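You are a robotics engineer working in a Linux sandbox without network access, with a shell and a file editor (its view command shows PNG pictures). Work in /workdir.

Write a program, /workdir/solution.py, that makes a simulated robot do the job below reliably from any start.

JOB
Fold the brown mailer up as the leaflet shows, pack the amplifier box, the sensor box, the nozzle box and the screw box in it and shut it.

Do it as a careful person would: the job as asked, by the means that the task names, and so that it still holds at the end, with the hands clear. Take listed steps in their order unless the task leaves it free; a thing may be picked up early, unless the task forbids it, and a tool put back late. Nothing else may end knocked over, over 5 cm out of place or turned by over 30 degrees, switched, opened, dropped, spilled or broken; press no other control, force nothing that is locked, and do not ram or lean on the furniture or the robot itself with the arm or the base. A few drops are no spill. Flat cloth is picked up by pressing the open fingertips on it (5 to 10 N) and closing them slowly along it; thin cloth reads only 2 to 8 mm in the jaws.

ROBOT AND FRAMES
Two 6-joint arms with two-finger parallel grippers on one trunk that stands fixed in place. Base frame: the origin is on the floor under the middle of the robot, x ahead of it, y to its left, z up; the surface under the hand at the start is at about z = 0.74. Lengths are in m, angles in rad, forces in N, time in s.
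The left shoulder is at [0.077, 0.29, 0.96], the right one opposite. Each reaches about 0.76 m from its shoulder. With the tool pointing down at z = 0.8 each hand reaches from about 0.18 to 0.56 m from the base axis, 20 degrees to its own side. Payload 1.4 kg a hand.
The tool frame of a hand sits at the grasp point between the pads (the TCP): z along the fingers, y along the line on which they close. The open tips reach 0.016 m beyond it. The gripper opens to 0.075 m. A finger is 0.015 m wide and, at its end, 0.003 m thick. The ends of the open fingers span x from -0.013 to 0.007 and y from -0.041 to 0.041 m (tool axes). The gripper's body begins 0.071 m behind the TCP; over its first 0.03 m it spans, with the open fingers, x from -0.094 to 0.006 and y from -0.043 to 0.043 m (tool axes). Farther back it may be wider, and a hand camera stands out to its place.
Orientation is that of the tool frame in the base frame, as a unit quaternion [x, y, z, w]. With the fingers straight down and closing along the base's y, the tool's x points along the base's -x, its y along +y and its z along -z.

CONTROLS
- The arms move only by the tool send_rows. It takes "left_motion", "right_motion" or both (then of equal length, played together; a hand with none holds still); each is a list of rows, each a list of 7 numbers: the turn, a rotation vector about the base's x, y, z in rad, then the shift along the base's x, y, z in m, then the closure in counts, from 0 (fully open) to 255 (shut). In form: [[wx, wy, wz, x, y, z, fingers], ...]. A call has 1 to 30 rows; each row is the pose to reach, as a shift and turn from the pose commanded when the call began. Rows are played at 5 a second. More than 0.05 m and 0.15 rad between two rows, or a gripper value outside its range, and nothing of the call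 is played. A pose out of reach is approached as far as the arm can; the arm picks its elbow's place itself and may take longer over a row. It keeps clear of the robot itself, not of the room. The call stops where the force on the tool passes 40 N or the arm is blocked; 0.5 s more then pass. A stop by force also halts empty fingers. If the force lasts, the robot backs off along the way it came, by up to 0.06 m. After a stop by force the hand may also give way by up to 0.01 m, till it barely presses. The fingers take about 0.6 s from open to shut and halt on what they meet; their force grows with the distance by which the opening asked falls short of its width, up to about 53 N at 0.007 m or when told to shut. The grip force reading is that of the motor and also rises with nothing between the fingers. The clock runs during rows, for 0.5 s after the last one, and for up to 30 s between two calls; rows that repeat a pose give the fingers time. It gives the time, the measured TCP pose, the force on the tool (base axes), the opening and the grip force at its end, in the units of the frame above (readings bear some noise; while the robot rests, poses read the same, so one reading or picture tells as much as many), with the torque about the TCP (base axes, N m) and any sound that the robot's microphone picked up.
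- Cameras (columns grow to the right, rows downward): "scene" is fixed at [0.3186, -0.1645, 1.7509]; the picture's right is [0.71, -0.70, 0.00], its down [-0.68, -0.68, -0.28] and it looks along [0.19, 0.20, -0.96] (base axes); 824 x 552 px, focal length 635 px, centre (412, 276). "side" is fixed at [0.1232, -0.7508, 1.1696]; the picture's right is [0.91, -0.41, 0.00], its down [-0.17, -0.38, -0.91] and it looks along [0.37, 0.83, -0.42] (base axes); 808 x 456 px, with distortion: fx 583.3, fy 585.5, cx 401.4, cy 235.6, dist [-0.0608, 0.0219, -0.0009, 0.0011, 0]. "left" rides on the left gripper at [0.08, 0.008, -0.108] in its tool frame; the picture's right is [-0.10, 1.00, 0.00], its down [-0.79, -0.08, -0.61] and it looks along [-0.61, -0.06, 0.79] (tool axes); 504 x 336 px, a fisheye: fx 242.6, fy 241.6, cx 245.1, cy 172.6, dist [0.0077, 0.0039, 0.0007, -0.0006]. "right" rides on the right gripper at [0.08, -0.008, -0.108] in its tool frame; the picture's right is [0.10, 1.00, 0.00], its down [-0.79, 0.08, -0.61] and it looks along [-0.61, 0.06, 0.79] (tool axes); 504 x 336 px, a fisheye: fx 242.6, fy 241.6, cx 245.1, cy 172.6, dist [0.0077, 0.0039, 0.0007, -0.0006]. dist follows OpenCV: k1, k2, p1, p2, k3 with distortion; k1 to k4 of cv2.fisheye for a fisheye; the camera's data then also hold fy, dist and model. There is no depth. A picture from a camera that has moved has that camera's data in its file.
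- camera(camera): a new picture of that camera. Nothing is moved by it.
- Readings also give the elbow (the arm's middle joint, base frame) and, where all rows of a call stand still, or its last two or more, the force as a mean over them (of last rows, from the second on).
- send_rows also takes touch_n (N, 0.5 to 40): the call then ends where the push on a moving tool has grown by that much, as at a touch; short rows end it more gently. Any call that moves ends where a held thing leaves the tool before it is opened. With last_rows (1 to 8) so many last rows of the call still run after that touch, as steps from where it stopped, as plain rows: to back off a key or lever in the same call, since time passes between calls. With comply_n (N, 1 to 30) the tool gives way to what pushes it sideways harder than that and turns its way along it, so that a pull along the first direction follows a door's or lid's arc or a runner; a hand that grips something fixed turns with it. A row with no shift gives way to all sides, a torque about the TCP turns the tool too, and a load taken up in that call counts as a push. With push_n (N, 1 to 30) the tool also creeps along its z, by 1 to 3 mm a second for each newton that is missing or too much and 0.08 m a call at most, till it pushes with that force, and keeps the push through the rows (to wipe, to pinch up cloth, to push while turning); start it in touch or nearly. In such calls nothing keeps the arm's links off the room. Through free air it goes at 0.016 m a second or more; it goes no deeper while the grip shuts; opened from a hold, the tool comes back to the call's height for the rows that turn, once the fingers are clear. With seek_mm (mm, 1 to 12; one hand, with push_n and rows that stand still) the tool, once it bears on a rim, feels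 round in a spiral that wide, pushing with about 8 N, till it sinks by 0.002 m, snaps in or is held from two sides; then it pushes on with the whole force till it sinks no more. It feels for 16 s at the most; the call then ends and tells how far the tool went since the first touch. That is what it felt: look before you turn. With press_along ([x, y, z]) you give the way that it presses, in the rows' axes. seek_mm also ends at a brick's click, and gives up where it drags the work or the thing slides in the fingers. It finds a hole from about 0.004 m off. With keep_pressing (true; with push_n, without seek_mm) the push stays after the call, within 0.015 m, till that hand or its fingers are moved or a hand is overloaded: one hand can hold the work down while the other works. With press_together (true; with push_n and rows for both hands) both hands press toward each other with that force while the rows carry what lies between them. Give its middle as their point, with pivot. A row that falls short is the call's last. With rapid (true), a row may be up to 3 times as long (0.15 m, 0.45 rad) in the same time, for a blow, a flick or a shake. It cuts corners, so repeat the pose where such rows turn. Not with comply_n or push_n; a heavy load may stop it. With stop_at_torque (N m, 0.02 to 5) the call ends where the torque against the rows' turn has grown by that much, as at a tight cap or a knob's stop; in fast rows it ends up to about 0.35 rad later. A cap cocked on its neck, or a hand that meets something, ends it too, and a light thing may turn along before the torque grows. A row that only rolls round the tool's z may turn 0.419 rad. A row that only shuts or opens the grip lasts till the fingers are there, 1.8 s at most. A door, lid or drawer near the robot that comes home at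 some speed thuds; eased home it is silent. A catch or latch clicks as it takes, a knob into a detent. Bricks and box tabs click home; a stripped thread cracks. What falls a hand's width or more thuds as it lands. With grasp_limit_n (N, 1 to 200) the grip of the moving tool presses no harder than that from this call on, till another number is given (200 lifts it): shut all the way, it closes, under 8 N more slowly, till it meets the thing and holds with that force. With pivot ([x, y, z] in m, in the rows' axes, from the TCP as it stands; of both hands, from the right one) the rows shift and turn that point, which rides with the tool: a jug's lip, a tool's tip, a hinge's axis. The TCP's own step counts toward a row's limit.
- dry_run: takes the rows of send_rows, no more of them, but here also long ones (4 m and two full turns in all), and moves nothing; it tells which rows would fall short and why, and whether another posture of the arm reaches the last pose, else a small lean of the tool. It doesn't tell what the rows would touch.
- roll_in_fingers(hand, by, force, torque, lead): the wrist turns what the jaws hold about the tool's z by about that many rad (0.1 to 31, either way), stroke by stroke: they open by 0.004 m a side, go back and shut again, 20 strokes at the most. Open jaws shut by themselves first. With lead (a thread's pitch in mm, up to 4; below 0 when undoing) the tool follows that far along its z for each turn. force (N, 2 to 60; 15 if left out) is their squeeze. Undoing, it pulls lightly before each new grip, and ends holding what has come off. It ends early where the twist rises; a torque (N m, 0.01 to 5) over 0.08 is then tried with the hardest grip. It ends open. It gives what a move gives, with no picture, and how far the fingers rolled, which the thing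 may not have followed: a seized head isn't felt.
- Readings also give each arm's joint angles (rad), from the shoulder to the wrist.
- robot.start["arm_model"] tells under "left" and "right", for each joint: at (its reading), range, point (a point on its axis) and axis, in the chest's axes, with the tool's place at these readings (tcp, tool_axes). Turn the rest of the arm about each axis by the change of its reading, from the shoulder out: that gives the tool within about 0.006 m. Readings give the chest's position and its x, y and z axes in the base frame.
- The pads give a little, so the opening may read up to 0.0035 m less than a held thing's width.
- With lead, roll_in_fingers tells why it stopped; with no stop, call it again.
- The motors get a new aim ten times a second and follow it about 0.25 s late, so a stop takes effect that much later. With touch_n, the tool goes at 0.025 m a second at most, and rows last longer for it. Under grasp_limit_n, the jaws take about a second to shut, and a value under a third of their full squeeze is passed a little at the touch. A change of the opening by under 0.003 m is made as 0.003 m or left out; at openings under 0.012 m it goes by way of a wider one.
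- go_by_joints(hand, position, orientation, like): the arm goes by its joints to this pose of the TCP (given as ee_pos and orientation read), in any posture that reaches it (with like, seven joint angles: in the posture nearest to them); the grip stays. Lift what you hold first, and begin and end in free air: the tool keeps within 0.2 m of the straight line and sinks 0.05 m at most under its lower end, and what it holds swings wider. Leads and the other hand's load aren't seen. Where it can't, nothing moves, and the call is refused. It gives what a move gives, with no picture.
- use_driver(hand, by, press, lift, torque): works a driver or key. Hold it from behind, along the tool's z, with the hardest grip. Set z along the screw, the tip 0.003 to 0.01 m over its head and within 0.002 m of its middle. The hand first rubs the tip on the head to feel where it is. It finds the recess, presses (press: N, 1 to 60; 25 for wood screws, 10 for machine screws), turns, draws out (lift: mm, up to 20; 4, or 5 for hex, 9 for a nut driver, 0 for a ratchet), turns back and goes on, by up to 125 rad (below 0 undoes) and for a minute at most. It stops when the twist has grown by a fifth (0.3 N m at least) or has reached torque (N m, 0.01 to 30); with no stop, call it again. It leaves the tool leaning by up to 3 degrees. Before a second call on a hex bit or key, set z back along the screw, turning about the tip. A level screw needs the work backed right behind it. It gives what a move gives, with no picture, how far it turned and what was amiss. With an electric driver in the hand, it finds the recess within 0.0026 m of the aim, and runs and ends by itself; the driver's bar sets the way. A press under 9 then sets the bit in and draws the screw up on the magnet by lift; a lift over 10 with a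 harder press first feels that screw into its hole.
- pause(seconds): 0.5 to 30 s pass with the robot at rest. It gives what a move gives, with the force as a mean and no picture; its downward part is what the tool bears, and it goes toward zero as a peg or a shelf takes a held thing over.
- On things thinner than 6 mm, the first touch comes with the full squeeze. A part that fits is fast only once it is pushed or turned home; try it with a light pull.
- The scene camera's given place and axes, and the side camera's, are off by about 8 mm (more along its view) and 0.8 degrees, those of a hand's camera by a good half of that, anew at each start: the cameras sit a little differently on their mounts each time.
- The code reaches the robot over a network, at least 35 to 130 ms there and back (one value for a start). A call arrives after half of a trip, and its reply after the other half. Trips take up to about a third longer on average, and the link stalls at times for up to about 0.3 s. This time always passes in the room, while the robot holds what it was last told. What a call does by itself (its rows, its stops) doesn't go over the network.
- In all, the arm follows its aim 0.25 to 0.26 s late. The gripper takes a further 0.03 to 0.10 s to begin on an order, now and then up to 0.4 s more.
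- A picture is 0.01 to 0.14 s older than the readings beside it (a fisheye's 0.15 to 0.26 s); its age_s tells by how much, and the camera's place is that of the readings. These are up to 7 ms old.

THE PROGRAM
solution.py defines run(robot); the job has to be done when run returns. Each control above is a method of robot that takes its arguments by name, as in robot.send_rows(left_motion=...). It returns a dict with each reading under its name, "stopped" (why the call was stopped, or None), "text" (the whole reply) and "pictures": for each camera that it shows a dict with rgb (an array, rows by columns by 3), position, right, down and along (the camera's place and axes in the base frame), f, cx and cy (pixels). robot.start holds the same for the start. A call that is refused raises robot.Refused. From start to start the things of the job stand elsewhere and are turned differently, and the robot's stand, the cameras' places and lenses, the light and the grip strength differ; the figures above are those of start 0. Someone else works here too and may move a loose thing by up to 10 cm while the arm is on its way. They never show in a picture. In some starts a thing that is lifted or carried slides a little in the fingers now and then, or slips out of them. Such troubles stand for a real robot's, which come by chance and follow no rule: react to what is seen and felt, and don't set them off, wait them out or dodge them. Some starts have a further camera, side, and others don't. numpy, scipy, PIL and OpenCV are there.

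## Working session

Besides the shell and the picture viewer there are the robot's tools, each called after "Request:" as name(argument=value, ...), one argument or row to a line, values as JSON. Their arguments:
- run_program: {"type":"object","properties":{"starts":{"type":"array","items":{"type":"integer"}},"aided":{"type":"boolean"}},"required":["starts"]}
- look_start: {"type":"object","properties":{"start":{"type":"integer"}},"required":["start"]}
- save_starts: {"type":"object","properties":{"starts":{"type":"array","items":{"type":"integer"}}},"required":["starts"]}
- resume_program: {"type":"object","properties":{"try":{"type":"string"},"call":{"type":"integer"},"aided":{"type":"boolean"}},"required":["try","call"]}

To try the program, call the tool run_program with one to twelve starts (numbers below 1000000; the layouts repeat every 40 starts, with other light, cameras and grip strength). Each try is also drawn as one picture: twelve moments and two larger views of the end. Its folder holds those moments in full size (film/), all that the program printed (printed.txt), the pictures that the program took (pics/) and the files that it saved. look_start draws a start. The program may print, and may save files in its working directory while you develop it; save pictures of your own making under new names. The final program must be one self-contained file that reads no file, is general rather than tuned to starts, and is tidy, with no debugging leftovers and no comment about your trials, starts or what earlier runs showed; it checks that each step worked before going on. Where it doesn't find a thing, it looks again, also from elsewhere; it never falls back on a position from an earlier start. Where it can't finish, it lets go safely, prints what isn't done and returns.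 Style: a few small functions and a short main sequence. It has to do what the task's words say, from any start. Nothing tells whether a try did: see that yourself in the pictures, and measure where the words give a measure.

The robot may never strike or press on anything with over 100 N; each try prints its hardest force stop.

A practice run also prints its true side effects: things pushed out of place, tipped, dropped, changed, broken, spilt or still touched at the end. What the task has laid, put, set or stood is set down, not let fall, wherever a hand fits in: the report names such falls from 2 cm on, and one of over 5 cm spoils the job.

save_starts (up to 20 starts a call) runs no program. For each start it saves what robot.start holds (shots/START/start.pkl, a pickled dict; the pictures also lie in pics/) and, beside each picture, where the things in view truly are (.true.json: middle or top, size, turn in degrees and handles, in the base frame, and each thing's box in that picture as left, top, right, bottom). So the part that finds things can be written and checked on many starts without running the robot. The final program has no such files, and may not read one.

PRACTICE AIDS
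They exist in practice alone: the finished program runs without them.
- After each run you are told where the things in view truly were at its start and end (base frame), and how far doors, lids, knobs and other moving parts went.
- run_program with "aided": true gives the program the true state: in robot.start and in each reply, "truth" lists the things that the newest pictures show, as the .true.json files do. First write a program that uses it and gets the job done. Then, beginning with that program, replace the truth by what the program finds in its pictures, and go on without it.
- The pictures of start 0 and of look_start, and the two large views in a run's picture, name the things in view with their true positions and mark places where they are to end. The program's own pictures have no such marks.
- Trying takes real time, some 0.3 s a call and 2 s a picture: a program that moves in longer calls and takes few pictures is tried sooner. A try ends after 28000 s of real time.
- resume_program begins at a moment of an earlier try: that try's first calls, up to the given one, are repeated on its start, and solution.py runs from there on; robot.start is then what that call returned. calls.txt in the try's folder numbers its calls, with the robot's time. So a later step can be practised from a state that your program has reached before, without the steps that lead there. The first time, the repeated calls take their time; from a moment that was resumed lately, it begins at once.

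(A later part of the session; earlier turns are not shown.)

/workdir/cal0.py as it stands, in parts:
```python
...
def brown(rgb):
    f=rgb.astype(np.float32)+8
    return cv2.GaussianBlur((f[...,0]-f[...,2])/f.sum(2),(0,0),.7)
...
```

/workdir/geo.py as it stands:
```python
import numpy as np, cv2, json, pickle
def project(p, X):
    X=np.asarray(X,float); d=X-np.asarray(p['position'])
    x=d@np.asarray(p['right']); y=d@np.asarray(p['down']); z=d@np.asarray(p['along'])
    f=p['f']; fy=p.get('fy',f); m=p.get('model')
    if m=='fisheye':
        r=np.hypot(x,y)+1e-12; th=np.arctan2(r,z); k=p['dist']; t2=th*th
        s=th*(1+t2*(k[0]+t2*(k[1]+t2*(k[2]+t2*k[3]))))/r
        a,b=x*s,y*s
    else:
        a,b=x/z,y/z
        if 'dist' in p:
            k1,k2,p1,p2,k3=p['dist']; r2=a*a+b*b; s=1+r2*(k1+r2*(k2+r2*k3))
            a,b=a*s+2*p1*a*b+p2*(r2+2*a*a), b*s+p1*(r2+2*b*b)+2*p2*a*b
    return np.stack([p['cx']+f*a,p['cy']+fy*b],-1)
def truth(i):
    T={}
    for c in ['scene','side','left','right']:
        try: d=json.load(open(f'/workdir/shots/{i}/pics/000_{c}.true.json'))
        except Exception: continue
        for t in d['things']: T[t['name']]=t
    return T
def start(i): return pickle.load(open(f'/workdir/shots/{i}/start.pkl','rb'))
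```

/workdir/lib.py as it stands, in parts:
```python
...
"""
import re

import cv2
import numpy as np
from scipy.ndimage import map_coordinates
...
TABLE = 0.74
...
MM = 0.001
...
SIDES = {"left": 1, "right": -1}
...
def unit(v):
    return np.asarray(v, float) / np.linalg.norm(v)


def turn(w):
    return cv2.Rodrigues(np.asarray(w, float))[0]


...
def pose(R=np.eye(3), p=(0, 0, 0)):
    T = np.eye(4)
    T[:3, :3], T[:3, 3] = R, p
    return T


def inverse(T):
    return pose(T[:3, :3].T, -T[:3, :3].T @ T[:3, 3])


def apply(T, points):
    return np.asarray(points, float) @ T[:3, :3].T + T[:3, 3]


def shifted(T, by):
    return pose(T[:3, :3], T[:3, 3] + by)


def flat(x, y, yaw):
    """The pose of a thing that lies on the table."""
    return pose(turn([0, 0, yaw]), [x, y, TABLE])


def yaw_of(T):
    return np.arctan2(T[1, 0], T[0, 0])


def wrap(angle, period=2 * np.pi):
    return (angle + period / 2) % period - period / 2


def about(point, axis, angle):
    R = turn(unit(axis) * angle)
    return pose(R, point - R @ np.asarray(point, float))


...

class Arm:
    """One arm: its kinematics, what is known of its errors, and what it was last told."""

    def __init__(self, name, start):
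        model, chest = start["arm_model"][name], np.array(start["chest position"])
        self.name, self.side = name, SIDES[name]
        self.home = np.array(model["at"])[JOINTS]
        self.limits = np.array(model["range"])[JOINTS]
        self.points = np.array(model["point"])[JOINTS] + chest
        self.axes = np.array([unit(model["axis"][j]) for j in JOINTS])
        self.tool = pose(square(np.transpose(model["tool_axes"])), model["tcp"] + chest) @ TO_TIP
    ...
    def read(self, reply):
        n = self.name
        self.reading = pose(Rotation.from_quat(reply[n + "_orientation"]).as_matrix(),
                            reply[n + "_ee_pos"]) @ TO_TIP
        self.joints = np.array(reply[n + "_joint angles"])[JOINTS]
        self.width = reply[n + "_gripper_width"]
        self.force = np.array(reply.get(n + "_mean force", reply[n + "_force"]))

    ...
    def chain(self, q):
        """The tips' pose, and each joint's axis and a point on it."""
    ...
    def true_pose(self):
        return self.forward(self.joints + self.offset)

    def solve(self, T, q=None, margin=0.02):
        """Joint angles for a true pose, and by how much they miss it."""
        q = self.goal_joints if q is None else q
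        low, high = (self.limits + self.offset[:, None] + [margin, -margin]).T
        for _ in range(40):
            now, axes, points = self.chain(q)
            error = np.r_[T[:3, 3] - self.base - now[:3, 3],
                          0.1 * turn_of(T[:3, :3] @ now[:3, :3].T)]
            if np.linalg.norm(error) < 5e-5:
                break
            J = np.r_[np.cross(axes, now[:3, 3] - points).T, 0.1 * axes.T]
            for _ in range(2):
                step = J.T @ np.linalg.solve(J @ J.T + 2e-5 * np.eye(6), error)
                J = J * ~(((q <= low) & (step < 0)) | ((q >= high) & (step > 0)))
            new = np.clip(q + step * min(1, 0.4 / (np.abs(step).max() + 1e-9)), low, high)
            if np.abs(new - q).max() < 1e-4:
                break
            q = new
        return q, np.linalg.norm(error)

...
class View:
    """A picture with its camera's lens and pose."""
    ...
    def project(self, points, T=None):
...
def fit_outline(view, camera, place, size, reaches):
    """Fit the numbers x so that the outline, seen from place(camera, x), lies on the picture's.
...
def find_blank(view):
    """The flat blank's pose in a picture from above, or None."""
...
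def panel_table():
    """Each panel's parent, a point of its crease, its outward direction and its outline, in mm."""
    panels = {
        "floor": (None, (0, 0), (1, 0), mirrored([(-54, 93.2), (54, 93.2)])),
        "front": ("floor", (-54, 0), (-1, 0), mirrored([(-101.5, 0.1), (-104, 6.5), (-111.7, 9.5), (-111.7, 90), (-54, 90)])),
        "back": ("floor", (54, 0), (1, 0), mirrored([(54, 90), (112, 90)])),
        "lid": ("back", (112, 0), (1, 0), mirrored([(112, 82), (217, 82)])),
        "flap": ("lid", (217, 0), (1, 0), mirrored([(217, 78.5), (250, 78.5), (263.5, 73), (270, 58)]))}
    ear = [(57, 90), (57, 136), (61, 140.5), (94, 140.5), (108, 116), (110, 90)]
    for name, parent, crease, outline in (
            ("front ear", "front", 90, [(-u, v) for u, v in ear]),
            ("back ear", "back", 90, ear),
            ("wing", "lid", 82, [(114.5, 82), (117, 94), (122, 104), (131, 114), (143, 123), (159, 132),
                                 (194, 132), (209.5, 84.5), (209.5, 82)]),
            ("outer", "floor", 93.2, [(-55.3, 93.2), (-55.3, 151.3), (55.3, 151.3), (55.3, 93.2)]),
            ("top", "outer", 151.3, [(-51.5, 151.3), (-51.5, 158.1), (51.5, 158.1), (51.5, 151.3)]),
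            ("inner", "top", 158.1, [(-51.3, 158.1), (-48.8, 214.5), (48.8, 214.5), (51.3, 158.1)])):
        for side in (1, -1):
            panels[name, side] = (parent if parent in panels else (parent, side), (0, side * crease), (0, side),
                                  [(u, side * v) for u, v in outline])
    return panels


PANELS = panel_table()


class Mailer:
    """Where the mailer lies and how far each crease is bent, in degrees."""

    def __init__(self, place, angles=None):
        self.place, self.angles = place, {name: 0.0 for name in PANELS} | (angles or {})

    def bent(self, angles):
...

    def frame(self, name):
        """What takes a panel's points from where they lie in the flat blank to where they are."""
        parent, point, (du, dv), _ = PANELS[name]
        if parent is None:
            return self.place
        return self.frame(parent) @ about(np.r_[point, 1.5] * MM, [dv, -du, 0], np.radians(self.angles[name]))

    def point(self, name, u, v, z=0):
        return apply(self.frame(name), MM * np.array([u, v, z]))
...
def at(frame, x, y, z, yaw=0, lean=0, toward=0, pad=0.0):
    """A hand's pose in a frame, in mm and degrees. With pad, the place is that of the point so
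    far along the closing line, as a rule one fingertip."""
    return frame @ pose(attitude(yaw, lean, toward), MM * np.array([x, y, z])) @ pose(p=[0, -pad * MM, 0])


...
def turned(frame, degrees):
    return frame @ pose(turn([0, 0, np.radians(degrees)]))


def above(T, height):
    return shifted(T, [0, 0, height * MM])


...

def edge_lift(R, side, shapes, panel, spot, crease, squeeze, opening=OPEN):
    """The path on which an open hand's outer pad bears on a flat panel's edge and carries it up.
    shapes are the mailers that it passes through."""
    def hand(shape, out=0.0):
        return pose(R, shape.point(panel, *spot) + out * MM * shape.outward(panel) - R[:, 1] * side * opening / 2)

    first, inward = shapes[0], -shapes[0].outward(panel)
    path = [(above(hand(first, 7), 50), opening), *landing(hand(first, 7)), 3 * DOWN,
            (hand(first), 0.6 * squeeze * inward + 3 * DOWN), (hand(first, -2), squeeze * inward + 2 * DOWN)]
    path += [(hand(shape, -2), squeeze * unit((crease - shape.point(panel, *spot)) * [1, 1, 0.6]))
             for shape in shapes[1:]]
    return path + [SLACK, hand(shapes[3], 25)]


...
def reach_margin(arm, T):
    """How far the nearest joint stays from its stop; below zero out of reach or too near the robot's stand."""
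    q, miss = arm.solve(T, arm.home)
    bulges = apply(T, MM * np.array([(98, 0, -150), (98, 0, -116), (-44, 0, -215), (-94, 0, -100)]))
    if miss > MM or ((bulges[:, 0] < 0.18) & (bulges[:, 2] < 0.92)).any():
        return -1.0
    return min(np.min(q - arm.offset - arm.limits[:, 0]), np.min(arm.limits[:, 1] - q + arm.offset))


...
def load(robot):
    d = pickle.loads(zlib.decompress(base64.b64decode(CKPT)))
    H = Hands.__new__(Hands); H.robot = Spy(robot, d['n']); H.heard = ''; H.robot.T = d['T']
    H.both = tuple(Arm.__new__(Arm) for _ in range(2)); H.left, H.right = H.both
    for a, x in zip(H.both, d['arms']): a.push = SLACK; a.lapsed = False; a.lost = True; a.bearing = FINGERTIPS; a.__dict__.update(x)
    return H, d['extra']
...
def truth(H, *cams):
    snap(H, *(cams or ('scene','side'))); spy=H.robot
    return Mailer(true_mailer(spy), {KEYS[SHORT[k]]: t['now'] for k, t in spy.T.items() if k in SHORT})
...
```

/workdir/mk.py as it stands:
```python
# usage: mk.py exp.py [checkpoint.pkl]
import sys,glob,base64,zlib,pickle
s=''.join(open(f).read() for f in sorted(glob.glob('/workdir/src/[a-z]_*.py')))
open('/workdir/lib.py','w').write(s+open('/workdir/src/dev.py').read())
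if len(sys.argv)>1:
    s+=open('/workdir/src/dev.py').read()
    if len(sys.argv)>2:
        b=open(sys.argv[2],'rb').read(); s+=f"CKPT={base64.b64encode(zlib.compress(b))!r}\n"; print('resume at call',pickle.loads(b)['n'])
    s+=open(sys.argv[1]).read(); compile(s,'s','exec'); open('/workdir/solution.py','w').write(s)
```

View /workdir/v/m.png

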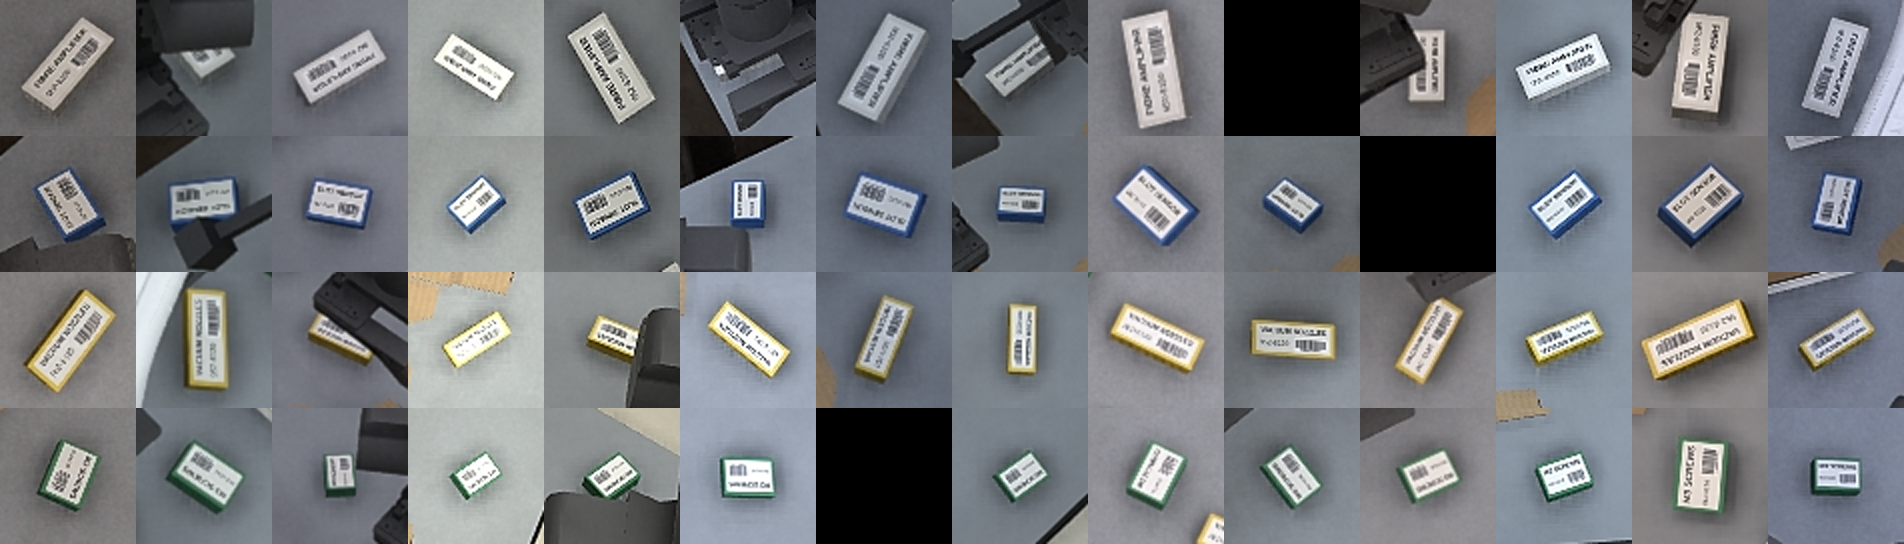

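```bash
cd /workdir && cat > src/f_look.py <<'E'


# ---------------------------------------------------------------- finding things

SIZES = {"amplifier": (84, 36), "nozzle": (72, 28), "screw": (46, 34), "sensor": (56, 38)}
COLOURS = {"amplifier": (175, 172, 168), "nozzle": (190, 155, 55), "screw": (50, 110, 65), "sensor": (45, 80, 145)}
GREY, LABEL, PRINT = (118, 122, 128), (190, 188, 184), (150, 148, 145)
BOX_HEIGHT = 0.018
SQUARE = np.array([(1, 1), (1, -1), (-1, -1), (-1, 1)]) / 2


def box_picture(name, yaw, foot, cell):
    """How a box on the table looks in a plan of its top, in which its foot appears shifted."""
    size = MM * np.array(SIZES[name])
    half = int((np.linalg.norm(size) / 2 + 0.004) / cell)
    picture = np.full((4 * (2 * half + 1),) * 2 + (3,), GREY, np.uint8)
    top, label, text = (SQUARE * size * share @ turn([0, 0, yaw])[:2, :2].T for share in (1, 0.84, (0.7, 0.58)))
    for corners, colour in ((np.r_[top, top + foot], 0.65 * np.array(COLOURS[name])), (top, COLOURS[name]),
                            (label, LABEL), (text, PRINT)):
        hull = cv2.convexHull(np.int32(16 * (4 * (corners[:, ::-1] / cell + half) + 1.5)))
        cv2.fillConvexPoly(picture, hull, tuple(map(float, colour)), shift=4)
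    return cv2.resize(picture, None, fx=0.25, fy=0.25, interpolation=cv2.INTER_AREA).astype(np.float32)


def tints(rgb):
    """Brightness and two colour differences, on a scale on which the light only adds a constant."""
    return np.log(cv2.GaussianBlur(rgb, (0, 0), 0.7) + 8) @ np.float32([[0.3, 0.7, -0.6], [0.3, 0, 1.2], [0.3, -0.7, -0.6]])


def match_box(view, name, low, high, cell, yaws):
    """The pose in a rectangle of the table at which the picture looks most like a box, and how much so."""
    xs, ys = (np.arange(a - 0.05, b + 0.05, cell) for a, b in zip(low, high))
    plan = tints(view.plan(view.rgb, xs, ys, TABLE + BOX_HEIGHT).astype(np.float32))
    sight = view.T[:3, 3] - np.r_[np.add(low, high) / 2, TABLE]
    best = -1, None
    for yaw in yaws:
        picture = tints(box_picture(name, yaw, BOX_HEIGHT * sight[:2] / sight[2], cell))
        _, score, _, (j, i) = cv2.minMaxLoc(cv2.matchTemplate(plan, picture, cv2.TM_CCOEFF_NORMED))
        if score > best[0]:
            best = score, flat(xs[i + len(picture) // 2], ys[j + len(picture) // 2], yaw)
    return best


def find_box(view, name, low, high):
    """A box's pose and how well it is seen."""
    _, box = match_box(view, name, low, high, 0.003, np.radians(np.arange(0, 180, 10)))
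    return match_box(view, name, box[:2, 3] - 0.005, box[:2, 3] + 0.005, MM, yaw_of(box) + np.radians(np.arange(-12, 13, 1.5)))


def step_at(grey, places, sign):
    """Where along the rows of a plan the brightness rises most, with sign -1 where it falls most."""
    rise = sign * np.log(grey[4:] / grey[:-4])
    return places[2 + np.clip(rise, -0.3, 0.6).mean(1).argmax()]


def find_table(view, blank):
    """The table's free part around the blank, as its nearest right and farthest left corner."""
    def span(a, b):
        return np.arange(a, b, 0.002)

    grey, (x, y) = view.grey + 4, blank[:2, 3]
    xs = span(x - 0.3, x)
    near = step_at(view.plan(grey, xs, span(y - 0.33, y + 0.33)), xs, 1)
    xs = span(near + 0.03, near + 0.38)
    right, left = (step_at(view.plan(grey, xs, ys).T, ys, sign)
                   for ys, sign in ((span(y - 0.6, y - 0.27), 1), (span(y + 0.27, y + 0.6), -1)))
    xs = span(near + 0.35, near + 0.55)
    far = step_at(view.plan(grey, xs, (left + right) / 2 + span(-0.15, 0.15)), xs, 1)
    return np.array([near, right]), np.array([far, left])
E
sed -i '/^SIZES = /d' src/i_pack.py && python3 mk.py && cat > t.py <<'E'
from lib import *
import geo,json,time
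np.set_printoptions(precision=3,suppress=True)
for i in range(30):
    s=geo.start(i); v=View(s['pictures']['scene']); T=geo.truth(i)
    m=T['brown mailer']; tb=flat(*m['centre'][:2],np.radians(m['yaw']+90))
    b=find_blank(v)
    if b is None: print(i,'no blank'); continue
    cam,_=fit_outline(v,inverse(b)@v.T,nudge,6,(4,3,2)); v.T=tb@cam
    lo,hi=find_table(v,tb); out=f'{i} x{lo[0]:.3f} +{hi[0]-lo[0]:.3f} y{lo[1]:.3f} +{hi[1]-lo[1]:.3f} '
    t0=time.time()
    for n in SIZES:
        sc,B=find_box(v,n,lo,hi); t=T.get(n+' box')
        out+=f'| {sc:.2f} '+(f"{np.linalg.norm(B[:2,3]-t['centre'][:2])/MM:.0f} {np.degrees(wrap(yaw_of(B)-np.radians(t['yaw']),np.pi)):.0f}" if t else '-')
    print(out,'%.1fs'%(time.time()-t0))
E
python3 t.py
```

```text
0 x0.142 +0.390 y-0.594 +1.014 | 0.48 464 -51| 0.78 1 0| 0.45 536 59| 0.74 4 1 4.2s
1 no blank
2 x0.182 +0.384 y-0.701 +0.896 | 0.47 63 -60| 0.82 2 -0| 0.43 146 31| 0.67 2 1 4.0s
3 x0.246 +0.456 y-0.264 +0.890 | 0.87 3 0| 0.46 3 0| 0.63 3 1| 0.72 2 0 4.3s
4 x0.247 +0.444 y-0.505 +1.180 | 0.44 807 76| 0.69 3 0| 0.74 3 -1| 0.74 1 1 4.3s
5 x0.297 +0.454 y-0.381 +0.914 | 0.50 209 -45| 0.68 6 0| 0.78 4 0| 0.48 588 -7 4.3s
6 x0.299 +0.446 y-0.326 +0.848 | 0.82 2 -1| 0.71 1 1| 0.80 1 0| 0.82 1 0 4.4s
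7 x0.162 +0.386 y-0.634 +0.884 | 0.82 1 -1| 0.52 25 -1| 0.76 3 1| 0.74 1 0 4.3s
8 x0.105 +0.414 y-0.589 +1.094 | 0.55 556 -26| 0.24 65 -44| 0.79 2 0| 0.50 598 -9 4.9s
9 x0.156 +0.526 y-0.564 +0.932 | 0.47 232 24| 0.75 3 0| 0.77 3 0| 0.48 690 86 4.7s
10 x0.065 +0.486 y-0.631 +1.052 | 0.48 687 78| 0.65 0 0| 0.28 547 46| 0.44 356 -62 4.5s
11 x0.299 +0.442 y-0.527 +0.946 | 0.63 16 -1| 0.63 2 1| 0.80 2 -1| 0.51 605 65 4.3s
12 x0.174 +0.356 y-0.397 +0.590 | 0.53 327 53| 0.23 287 -41| 0.39 597 -25| 0.71 1 -0 2.6s
13 x0.157 +0.366 y-0.650 +1.024 | 0.47 432 7| 0.75 0 1| 0.46 550 29| 0.41 98 -75 4.2s
14 x0.247 +0.444 y-0.332 +0.856 | 0.57 99 -17| 0.71 1 0| 0.71 1 0| 0.81 1 1 4.9s
15 x0.066 +0.378 y-0.545 +1.016 | 0.55 307 -6| 0.28 237 -71| 0.13 203 -30| 0.38 225 -17 4.0s
16 x0.062 +0.528 y-0.621 +1.042 | 0.45 22 -20| 0.71 0 1| 0.75 0 -0| 0.40 351 88 5.1s
17 x0.300 +0.488 y-0.376 +0.914 | 0.86 3 -2| 0.80 1 0| 0.76 2 1| 0.76 2 -0 4.6s
18 x0.246 +0.450 y-0.592 +0.968 | 0.46 802 -62| 0.63 1 -0| 0.72 2 1| 0.82 2 0 4.3s
19 no blank
20 x0.142 +0.444 y-0.633 +1.052 | 0.85 4 -0| 0.67 6 1| 0.30 327 -70| 0.73 2 2 4.4s
21 x0.199 +0.450 y-0.671 +0.998 | 0.49 195 27| 0.55 2 -1| 0.69 4 -1| 0.44 681 -18 4.3s
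22 x0.250 +0.446 y-0.476 +0.848 | 0.47 319 -79| 0.60 3 -0| 0.30 595 -87| 0.79 4 -0 4.6s
23 x0.296 +0.446 y-0.330 +0.852 | 0.82 1 -0| 0.83 2 0| 0.79 1 1| 0.81 1 -0 4.2s
24 x0.115 +0.488 y-0.380 +0.778 | 0.52 27 -84| 0.83 4 1| 0.83 2 0| 0.77 2 1 4.5s
25 x0.055 +0.492 y-0.591 +1.058 | 0.48 784 80| 0.29 160 -82| 0.80 1 0| 0.52 520 25 4.4s
26 x0.064 +0.406 y-0.555 +1.030 | 0.88 1 -0| 0.81 2 -1| 0.46 236 -90| 0.34 322 -45 4.2s
27 x0.301 +0.440 y-0.577 +1.138 | 0.70 2 -1| 0.76 1 1| 0.62 0 1| 0.77 3 1 4.5s
28 no blank
29 x0.125 +0.456 y-0.552 +0.682 | 0.47 194 -42| 0.31 209 25| 0.77 3 0| 0.53 496 23 4.3s/workdir/lib.py:670: RuntimeWarning: divide by zero encountered in divide
  rise = sign * np.log(grey[4:] / grey[:-4])
/workdir/lib.py:670: RuntimeWarning: invalid value encountered in divide
  rise = sign * np.log(grey[4:] / grey[:-4])
/workdir/lib.py:670: RuntimeWarning: divide by zero encountered in log
  rise = sign * np.log(grey[4:] / grey[:-4])
```

```bash
cd /workdir && python3 - <<'E'
s=open('src/f_look.py').read()
s=s[:s.index('def step_at')]
s+='''def rises(grey):
    """How much a plan's brightness rises at each of its rows."""
    rise = np.clip(np.log(grey[4:] + 4) - np.log(grey[:-4] + 4), -0.5, 0.5)
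    return np.pad((rise * (grey[4:] * grey[:-4] > 0)).mean(1), 2)


def find_table(grey, view, blank):
    """The table's part before the leaflet, as its near right and its far left corner."""
    cell, (x, y) = 0.002, blank[:2, 3]
    deep, wide = np.int32(np.round(TABLE_SIZE / cell))
    xs = x + np.arange(-0.3, TABLE_SIZE[0], cell)
    edge, foot = (rises(view.plan(grey, xs, y + np.arange(-half, half, cell))) for half in (0.38, 0.15))
    near = xs[np.argmax(edge[:-deep] + foot[deep:])]
    ys = y + np.arange(-0.6, 0.6, cell)
    sides = rises(view.plan(grey, near + np.arange(0.03, 0.55, cell), ys).T)
    right = ys[np.argmax(sides[:-wide] - sides[wide:])]
    return np.array([near, right]), np.array([near, right]) + TABLE_SIZE


def cover(view, solids, zoom=1):
    """The pixels that these convex solids hide."""
    mask = np.zeros(np.multiply(view.grey.shape, zoom), np.uint8)
    pixels = np.int32(16 * np.clip(zoom * view.project(np.concatenate(solids)) - 0.5, -5000, 5000))
    for corners in np.split(pixels, np.cumsum([len(solid) for solid in solids])[:-1]):
        cv2.fillConvexPoly(mask, cv2.convexHull(corners), 1, shift=4)
    return mask


def fit_mailer(view, card, expected, coarse):
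    """Shift, turn and bend the expected mailer till it covers the card in the picture and nothing else."""
    names = list(PANELS)[1:]
    card = cv2.resize(card, None, fx=2, fy=2)
    moves = list(np.eye(3 + len(names)))
    moves += [move - moves[3 + names.index(PANELS[name][0])]
              for name, move in zip(names, moves[3:]) if PANELS[name][0] in names]

    def shape(x):
        return Mailer(expected.place @ pose(turn([0, 0, x[2] / 150]), [x[0] * MM, x[1] * MM, 0]),
                      {name: expected.angles[name] + by for name, by in zip(names, x[3:])})

    def score(x):
        solids = shape(x).solids()
        if min(solid[:, 2].min() for solid in solids) < TABLE - 0.0015:
            return -np.inf
        mask = cover(view, solids, 2)
        return cv2.mean(card, mask)[0] * cv2.countNonZero(mask) / 4 - np.abs(x[3:]).sum()

    x = np.zeros(3 + len(names))
    best = score(x)
    for step, count in [(step, 3) for step in (64, 32, 16, 8, 4, 2) if step <= coarse] + [(step, None) for step in (24, 12, 6, 3, 1.5, 0.7)]:
        before = -np.inf
        while best > before + 3:
            before = best
            for move in moves[:count]:
                for sign in (step, -step):
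                    while (new := score(x + sign * move)) > best:
                        x, best = x + sign * move, new
    return shape(x)


class Eye:
    """The calibrated scene camera, and what it has learnt of the room from its first picture."""

    def __init__(self, hands, view, blank):
        self.hands, self.T = hands, view.T
        self.table = low, high = find_table(view.grey * self.free(view), view, blank)
        corners = (low + high + [0.2, 0]) / 2 + SQUARE * (high - low + [0.2, 0])
        top = cover(view, [np.c_[corners, np.full(4, TABLE)]]) > 0
        card = cover(view, Mailer(blank).solids())
        self.brown = np.median(view.brown[top & (card == 0)]), np.median(view.brown[card > 0])
        self.dark = np.where(top, -1.0, 0.5) * np.median(view.grey[card > 0])
        drawings = np.uint8(self.card(view) > -0.3) > cv2.dilate(card, np.ones((7, 7)))
        self.plain = 1 - cv2.dilate(np.uint8(drawings), np.ones((3, 3)))

    def free(self, view):
        return 1 - cover(view, [solid for arm in self.hands.both for solid in arm.solids()])

    def card(self, view):
        """For each pixel 1 where it shows card and -1 where it does not."""
        table, card = self.brown
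        return np.float32(np.clip(np.minimum(4 * (view.brown - (table + card) / 2) / (card - table),
                                             (view.grey - self.dark) / 15), -1, 1))

    def view(self):
        return View(self.hands.picture("scene"), self.T)

    def mailer(self, expected, coarse=64):
        view = self.view()
        return fit_mailer(view, self.card(view) * self.plain * self.free(view), expected, coarse)
'''
s=s.replace('BOX_HEIGHT = 0.018\n','BOX_HEIGHT = 0.018\nTABLE_SIZE = np.array([0.445, 0.85])\n')
open('src/f_look.py','w').write(s)
s=open('src/e_model.py').read()
s=s.replace('''    def frame(self, name):
        """What takes a panel's points from where they lie in the flat blank to where they are."""
        parent, point, (du, dv), _ = PANELS[name]
        if parent is None:
            return self.place
        return self.frame(parent) @ about(np.r_[point, 1.5] * MM, [dv, -du, 0], np.radians(self.angles[name]))
''','''    def frame(self, name):
        """What takes a panel's points from where they lie in the flat blank to where they are."""
        parent = PANELS[name][0]
        return self.frame(parent) @ crease(name, self.angles[name]) if parent else self.place

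    def solids(self):
        return [apply(self.frame(name), corners) for name, corners in CORNERS.items()]
''')
s=s.replace('''PANELS = panel_table()
''','''PANELS = panel_table()
CORNERS = {name: MM * np.array([(u, v, z) for u, v in panel[3] for z in (0, 3)]) for name, panel in PANELS.items()}


@lru_cache(maxsize=1000)
def crease(name, degrees):
    _, point, (du, dv), _ = PANELS[name]
    return about(np.r_[point, 1.5] * MM, [dv, -du, 0], np.radians(degrees))
''')
s=s.replace("for name, parent, crease, outline in","for name, parent, hinge, outline in").replace("(0, side * crease)","(0, side * hinge)")
open('src/e_model.py','w').write(s)
s=open('src/a_math.py').read()
s=s.replace("import re\n","import re\nfrom functools import lru_cache\nfrom itertools import product\n")
open('src/a_math.py','w').write(s)
s=open('src/b_arm.py').read()
s=s.replace('''    def solve(self''','''    def solids(self):
        """Convex bodies that hold the arm as it stands."""
        tips, _, points = self.chain(self.joints + self.offset)
        joints = points[1:5, None] + 0.045 * CUBE
        return [np.r_[a, b] for a, b in zip(joints, joints[1:])] + [apply(tips, part) for part in HAND]

    def solve(self''',1)
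s=s.replace('''

class Arm:''','''CUBE = np.array(list(product((-1, 1), repeat=3)))
HAND = [MM * np.array([(x, side * y, z) for x, y, z in corners for side in (1, -1)]) for corners in (
    [(-10, 45, 4), (10, 45, 4), (-105, 55, -65), (15, 55, -65), (-105, 55, -130), (15, 55, -130)],
    [(0, 28, -105), (108, 28, -105), (0, 28, -165), (108, 28, -165)],
    [(x, 60, z) for x in (-125, 35) for z in (-120, -225)])]


class Arm:''',1)
open('src/b_arm.py','w').write(s)
s=open('src/g_fold.py').read()
s=s.replace("spot, crease, squeeze","spot, hinge, squeeze").replace("unit((crease - ","unit((hinge - ")
open('src/g_fold.py','w').write(s)
E
python3 mk.py; ls runs/007_start8/pics | head -4; ls runs/083*/pics | grep scene.png; ls -d runs/0*_start* | sed 's/.*_start//' | sort | uniq -c; cat runs/064_start8/pics/*scene.json | head -c 600; ls runs/064_start8/pics | grep scene | tail -12; python3 -c "
from lib import *
import geo
np.set_printoptions(precision=3,suppress=True)
a=Arm('left',geo.start(8)); print(a.chain(a.joints)[2], a.true_pose()[:3,3], geo.start(8)['left_elbow'])"
```

```text
000_left.json
000_left.png
000_right.json
000_right.png
000_scene.png
003_scene.png
000_scene.png
003_scene.png
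000_scene.png
003_scene.png
      2 0
      1 1
      1 2
     80 8
{"position": [0.1703, -0.1525, 1.8268], "right": [0.2598, -0.9656, 0.0], "down": [-0.9203, -0.2476, -0.3028], "along": [0.2924, 0.0787, -0.953], "f": 718.9, "cx": 412.0, "cy": 276.0, "age_s": 0.039}{"position": [0.1703, -0.1525, 1.8268], "right": [0.2598, -0.9656, 0.0], "down": [-0.9203, -0.2476, -0.3028], "along": [0.2924, 0.0787, -0.953], "f": 718.9, "cx": 412.0, "cy": 276.0, "age_s": 0.05}{"position": [0.1703, -0.1525, 1.8268], "right": [0.2598, -0.9656, 0.0], "down": [-0.9203, -0.2476, -0.3028], "along": [0.2924, 0.0787, -0.953], "f": 718.9, "cx": 412.0, "cy": 276.0, "age_s": 0.048}{"posit118_scene.json
118_scene.png
140_scene.json
140_scene.png
145_scene.json
145_scene.png
157_scene.json
157_scene.png
164_scene.json
164_scene.png
[[0.06  0.3   0.919]
 [0.078 0.291 0.96 ]
 [0.113 0.274 1.221]
 [0.336 0.162 1.26 ]
 [0.372 0.144 1.186]
 [0.336 0.161 1.15 ]] [0.293 0.159 1.003] [0.1131, 0.2729, 1.221]
```

```bash
cd /workdir && cat > t.py <<'E'
from lib import *
import geo,json,time,pickle
from PIL import Image
np.set_printoptions(precision=3,suppress=True)
ck=pickle.load(open('runs/007_start8/ck_cal.pkl','rb')); X=ck['extra']
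data=json.load(open('runs/007_start8/pics/003_scene.json'))
def view(f): return View(dict(data,rgb=np.array(Image.open(f).convert('RGB'))),X['cam'])
class H: both=tuple(Arm(n,geo.start(8)) for n in SIDES)
for a,x in zip(H.both,ck['arms']): a.__dict__.update(x)
v0=view('runs/007_start8/pics/003_scene.png'); eye=Eye(H,v0,X['M']); print(eye.table,eye.brown)
for n in SIZES:
    sc,B=find_box(v0,n,*eye.table); print(n,sc,B[:2,3],np.degrees(yaw_of(B)))
def both(**k): return {(n.replace('_',' '),s):a for n,a in k.items() for s in (1,-1)}
A=flat(.42,.05,-np.pi/2); B=flat(.39,0,0)
a1={'back':95,'lid':-23}|both(back_ear=-44); a2=a1|{'front':97}|both(front_ear=-44); a3={'front':90,'back':90,'lid':-23}|both(front_ear=90,back_ear=90,outer=90,top=90,inner=90)
a4=a3|both(wing=90); a5=a4|{'lid':90,'flap':90}
tests=[('062_start8/s088',A,a1),('064_start8/s108',A,a1|{'front':10}),('064_start8/s113',A,a1|{'front':10}),('064_start8/s124',A,a2),('064_start8/s130',B,a2),('075_start8/s221',B,a3),('077_start8/s261',B,a3),('081_start8/s301',B,a4),('082_start8/s348',B,a5),
 ('062_start8/s088',flat(.5,.1,-1.3),a2),('075_start8/s195',B,a3),('082_start8/s348',flat(.47,.06,.2),a5)]
ims=[]
for f,P,a in tests:
    v=view(f'runs/{f}_scene.jpg'); t0=time.time(); card=eye.card(v)*eye.plain*eye.free(v)
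    m=fit_mailer(v,card,Mailer(P,a),64)
    print(f,'%.1fs'%(time.time()-t0),m.place[:2,3],'%.1f'%np.degrees(yaw_of(m.place)),{k:round(x) for k,x in m.angles.items() if abs(x-a.get(k,0))>2})
    im=cv2.resize(v.rgb,None,fx=2,fy=2)
    for s in m.solids(): cv2.polylines(im,[np.int32(16*(2*v.project(s[::2])-.5))],True,(255,0,0),1,shift=4)
    ims.append(cv2.resize(im[260:940,280:1120],(480,389),interpolation=cv2.INTER_AREA))
cv2.imwrite('v/m.png',np.vstack([np.hstack(ims[i:i+4]) for i in (0,4,8)])[...,::-1])
cv2.imwrite('v/n.png',np.hstack([np.uint8(127+127*card),v0.rgb[...,1]*eye.free(v0)]))
E
python3 t.py; grep -h "done:\|turned:\|propped:\|held:\|packed:" runs/06[24]_start8/printed.txt runs/07[57]_start8/printed.txt runs/082_start8/printed.txt | cut -c1-250
```

```text
(array([ 0.237, -0.374]), array([0.682, 0.476])) (np.float32(-0.0238948), np.float32(0.13082704))
amplifier 0.8733567595481873 [0.455 0.27 ] 133.0
nozzle 0.7967613339424133 [ 0.535 -0.329] 52.99999999999999
screw 0.7932393550872803 [ 0.514 -0.234] 114.5
sensor 0.8109470009803772 [0.316 0.327] 122.99999999999999
062_start8/s088 1.7s [0.426 0.066] -88.5 {'front': 4, ('back ear', 1): -40, ('wing', 1): 3, ('outer', -1): 2}
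064_start8/s108 1.7s [0.425 0.057] -88.2 {'front': 17, 'flap': -33, ('front ear', 1): 13, ('front ear', -1): 19, ('back ear', -1): -46, ('wing', 1): 17, ('wing', -1): -36, ('outer', -1): 5}
064_start8/s113 1.7s [0.426 0.053] -89.7 {'flap': -6, ('back ear', 1): -42, ('back ear', -1): -55, ('wing', 1): -3, ('wing', -1): 12, ('outer', 1): 6, ('top', 1): -7}
064_start8/s124 1.8s [0.427 0.04 ] -91.5 {'flap': -7, ('front ear', -1): -48, ('back ear', 1): -42, ('wing', 1): -5, ('wing', -1): -6, ('outer', -1): 6, ('inner', -1): -2}
064_start8/s130 1.6s [ 0.404 -0.001] 0.0 {'flap': 7, ('wing', -1): 8, ('top', 1): 2}
075_start8/s221 1.6s [ 0.421 -0.01 ] -6.9 {'flap': 8, ('wing', 1): 2, ('wing', -1): 6}
077_start8/s261 1.5s [ 0.417 -0.011] -6.9 {}
081_start8/s301 1.4s [ 0.429 -0.008] -13.2 {'flap': 8, ('wing', 1): 94, ('outer', 1): 92}
082_start8/s348 1.2s [ 0.425 -0.003] -7.6 {'back': 92}
062_start8/s088 1.8s [0.426 0.069] -88.2 {'front': 82, 'flap': -4, ('front ear', 1): -121, ('front ear', -1): -38, ('wing', -1): -4}
075_start8/s195 2.4s [ 0.407 -0.01 ] -2.0 {'flap': 3, ('wing', -1): 3, ('outer', 1): 5, ('top', 1): -48, ('inner', 1): 50}
082_start8/s348 1.3s [ 0.424 -0.004] -7.4 {}
[90] done: F=1 Lbe=-44? B=95? lid=-23? Rbe=-44? flap=-1? | ([0.43, 0.064, 0.741], -89.0, 0)
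[108] propped: F=1 Lbe=-44? B=93 lid=-21 Rbe=-44? | ([0.431, 0.051, 0.748], 270.0, 7)
[113] held: F=14 Lbe=-44 B=93 lid=-21 Rbe=-44 | ([0.431, 0.05, 0.741], 270.0, 0)
[126] done: Lfe=-44? F=97 Lbe=-44? B=92? Rfe=-44 lid=-21? Rbe=-44? | ([0.431, 0.039, 0.741], 267.0, 0)
[132] turned: Lfe=-44 Lo=1 F=97? Lbe=-44? B=96? Rfe=-44 lid=-22? Rbe=-44? flap=-1? | ([0.406, -0.003, 0.741], -1.0, 0)
[197] right done: Lfe=91? F=91? Lbe=86? B=91? Rfe=90 Ri=86 Rt=93 Ro=90 lid=-23? Rbe=90 flap=-1? | ([0.409, -0.013, 0.741], -3.0, 0)
[223] left done: Lfe=90 Lt=80 Li=99? Lo=90 F=89? Lbe=90? B=91? Rfe=90 Ri=86 Rt=93 Ro=90 lid=-22? Rbe=90? flap=-1? | ([0.422, -0.013, 0.741], -8.0, 0)
[262] packed: Lfe=90? Lt=80 Li=99? Lo=90? F=89? Lbe=90? B=90? Rfe=90? Ri=86 Rt=93 Ro=90 lid=-26? Rbe=90? | ([0.418, -0.013, 0.741], -8.0, 0)
```

View /workdir/v/m.png

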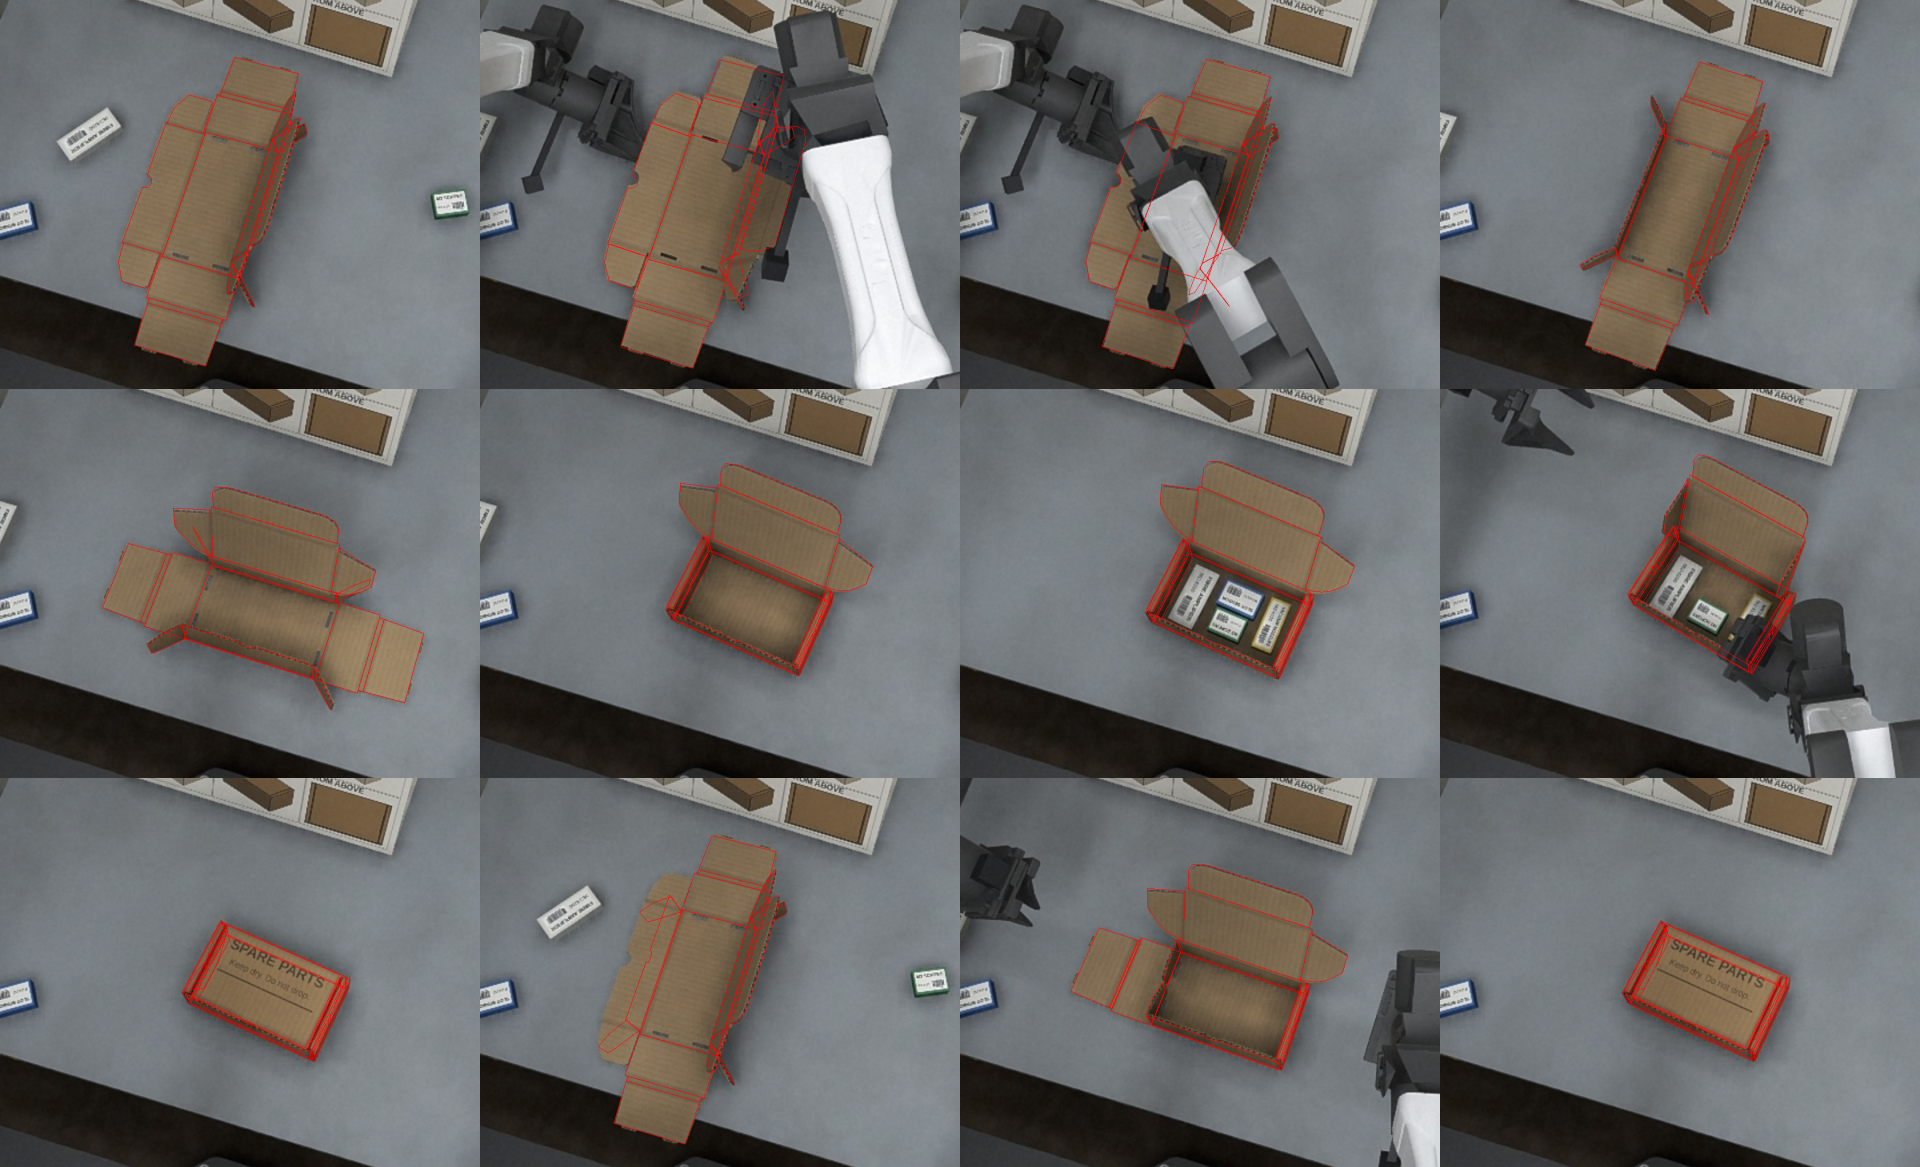

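View /workdir/v/n.png

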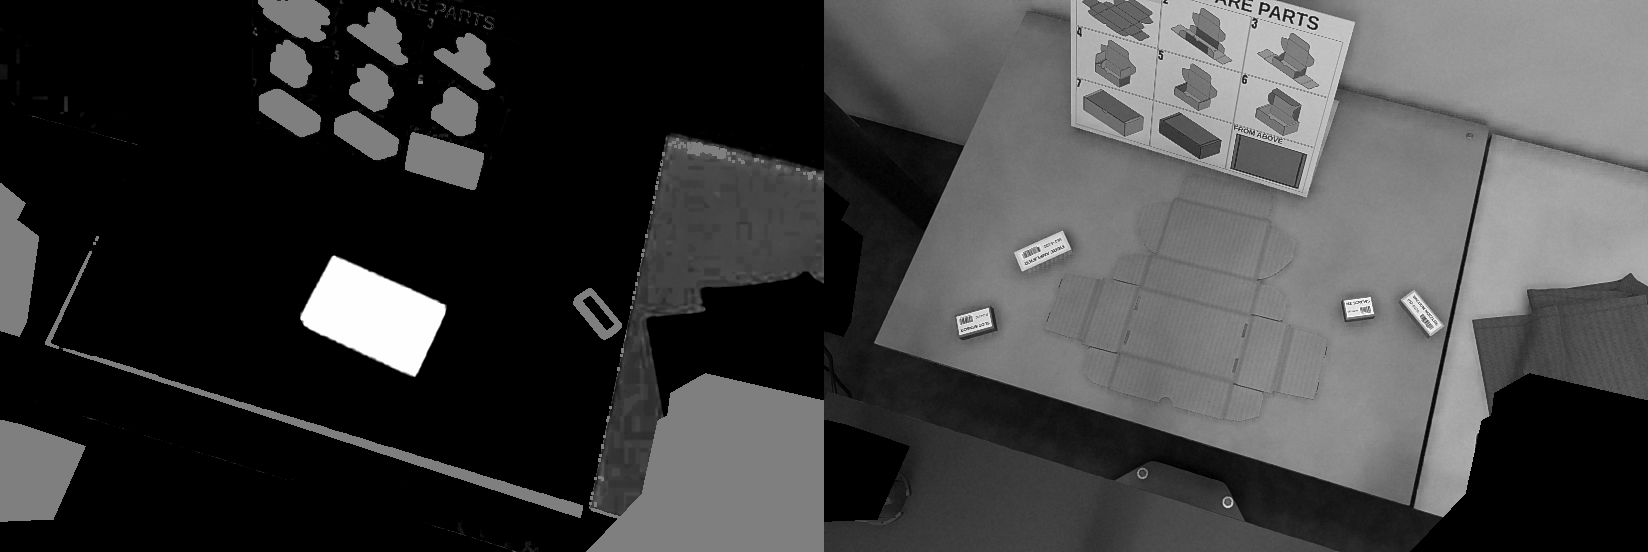

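```bash
cd /workdir && cat > t.py <<'E'
from lib import *
import geo,json,time,pickle
np.set_printoptions(precision=3,suppress=True)
arms=[Arm(n,geo.start(8)) for n in SIDES]
print([ (k,v) for k,v in geo.truth(8).items() if 'leaf' in k or 'table' in k or 'sheet' in k or 'card' in k][:3], list(k for k in geo.truth(8) if 'mailer' not in k))
for i in range(30):
    T=geo.truth(i); out=f'{i:2d} '
    lf=[v for k,v in T.items() if 'leaflet' in k]
    if lf: out+=str(lf[0].get('centre'))
    for n in SIZES:
        t=T.get(n+' box')
        if not t: out+=' | -'; continue
        box=flat(*t['centre'][:2],np.radians(t['yaw'])); best=None
        for skew in (0,15,30):
            ok=[(a.name[0],lean) for lean in (28,10,45) for a in arms for f in ((0,180) if SIZES[n][0]>60 else (0,90,180,270)) for sk in {skew,-skew} if min(reach_margin(a,above(at(turned(box,f+sk),0,0,3.5,0,lean,0),h)) for h in (0,60))>.05]
            if ok: best=skew,ok[0]; break
        out+=f" | {'ok' if best and not best[0] and best[1][1]==28 else (best,t['centre'][:2],t['yaw'])}"
    print(out)
E
sed -i 's/bulges\[:, 0\] < 0.18/bulges[:, 0] < 0.195/' src/i_pack.py; python3 mk.py; python3 t.py
```

```text
[] ['amplifier box', 'sensor box', 'nozzle box', 'screw box', 'blue t-shirt']
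 0  | ok | ok | ok | ok
 1  | ok | ok | ok | ok
 2  | ok | ok | ok | ok
 3  | ok | ok | ok | ok
 4  | ok | ok | ok | ok
 5  | ok | ok | ok | ok
 6  | ok | ok | ok | ok
 7  | ok | ok | ok | ok
 8  | ok | ok | ok | ok
 9  | ok | ok | ok | ok
10  | ok | ok | ok | ok
11  | ok | ok | ok | ok
12  | ((0, ('l', 45)), [0.67, 0.249], 129.0) | ((0, ('r', 45)), [0.638, -0.267], -49.0) | ok | ok
13  | ok | ok | ((15, ('r', 45)), [0.725, -0.354], -34.0) | ok
14  | ((0, ('l', 10)), [0.319, 0.388], 3.0) | ok | ok | ok
15  | ok | ok | ok | ok
16  | ((0, ('l', 10)), [0.331, 0.231], 2.0) | ok | ok | ok
17  | ok | ok | ok | ok
18  | ok | ok | ok | ok
19  | ok | ok | ok | ok
20  | ok | ok | ok | ok
21  | ok | ok | ok | ok
22  | ok | ok | ok | ok
23  | ok | ((15, ('r', 28)), [0.575, -0.142], 110.0) | ok | ok
24  | ok | ok | ok | ok
25  | ok | ok | ok | ok
26  | ok | ok | ok | ok
27  | ok | ok | ((0, ('r', 45)), [0.677, -0.156], 119.0) | ok
28  | ok | ((15, ('r', 28)), [0.569, -0.157], 106.0) | ok | ok
29  | ok | ok | ok | ok
```

```bash
cd /workdir && python3 - <<'E'
s=open('src/f_look.py').read()
s=s.replace("near = xs[np.argmax(edge[:-deep] + foot[deep:])]","near = xs[np.argmax(edge[:-deep] + 0.3 * foot[deep:])]")
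s=s.replace("corners = (low + high + [0.2, 0]) / 2 + SQUARE * (high - low + [0.2, 0])","corners = (low + high + [0.2, 0]) / 2 + SQUARE * (high - low + [0.17, -0.03])")
open('src/f_look.py','w').write(s)
E
python3 mk.py; cat > t.py <<'E'
from lib import *
import geo,json,time,pickle
np.set_printoptions(precision=3,suppress=True)
D={}
for i in range(30):
    s=geo.start(i); v=View(s['pictures']['scene']); T=geo.truth(i)
    m=T['brown mailer']; tb=flat(*m['centre'][:2],np.radians(m['yaw']+90))
    free=1-cover(v,[x for n in SIDES for x in Arm(n,s).solids()])
    lo,hi=find_table(v.grey*free,v,tb); D[i]=(lo,hi)
    print(i,lo,'left %.3f'%hi[1],'blank rel',tb[:2,3]-[lo[0],lo[1]+.425],end=' ;\n'[1+i%2])
pickle.dump(D,open('tables.pkl','wb'))
E
python3 t.py
```

```text
0 [ 0.296 -0.452] left 0.398 blank rel [0.142 0.029];1 [ 0.198 -0.469] left 0.381 blank rel [ 0.116 -0.005]
2 [ 0.296 -0.539] left 0.311 blank rel [0.182 0.009];3 [ 0.242 -0.316] left 0.534 blank rel [ 0.128 -0.049]
4 [ 0.253 -0.365] left 0.485 blank rel [0.156 0.031];5 [ 0.293 -0.375] left 0.475 blank rel [0.148 0.055]
6 [ 0.291 -0.31 ] left 0.540 blank rel [ 0.198 -0.109];7 [ 0.308 -0.536] left 0.314 blank rel [ 0.138 -0.005]
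8 [ 0.243 -0.399] left 0.451 blank rel [ 0.158 -0.019];9 [ 0.302 -0.394] left 0.456 blank rel [0.15  0.001]
10 [ 0.223 -0.439] left 0.411 blank rel [ 0.138 -0.021];11 [ 0.307 -0.519] left 0.331 blank rel [0.138 0.011]
12 [ 0.254 -0.519] left 0.331 blank rel [0.216 0.013];13 [ 0.365 -0.47 ] left 0.380 blank rel [ 0.088 -0.009]
14 [ 0.239 -0.32 ] left 0.530 blank rel [0.148 0.027];15 [ 0.21  -0.445] left 0.405 blank rel [0.152 0.071]
16 [ 0.204 -0.409] left 0.441 blank rel [ 0.154 -0.041];17 [ 0.29 -0.38] left 0.470 blank rel [ 0.224 -0.027]
18 [ 0.252 -0.5  ] left 0.350 blank rel [0.158 0.079];19 [ 0.203 -0.361] left 0.489 blank rel [ 0.134 -0.001]
20 [ 0.3   -0.423] left 0.427 blank rel [ 0.138 -0.039];21 [ 0.189 -0.515] left 0.335 blank rel [0.148 0.015]
22 [ 0.26  -0.476] left 0.374 blank rel [0.144 0.025];23 [ 0.314 -0.328] left 0.522 blank rel [0.154 0.005]
24 [ 0.259 -0.378] left 0.472 blank rel [ 0.152 -0.045];25 [ 0.205 -0.393] left 0.457 blank rel [ 0.146 -0.027]
26 [ 0.254 -0.371] left 0.479 blank rel [ 0.106 -0.013];27 [ 0.277 -0.371] left 0.479 blank rel [ 0.2   -0.035]
28 [ 0.171 -0.44 ] left 0.410 blank rel [ 0.148 -0.017];29 [ 0.237 -0.542] left 0.308 blank rel [ 0.184 -0.027]
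```

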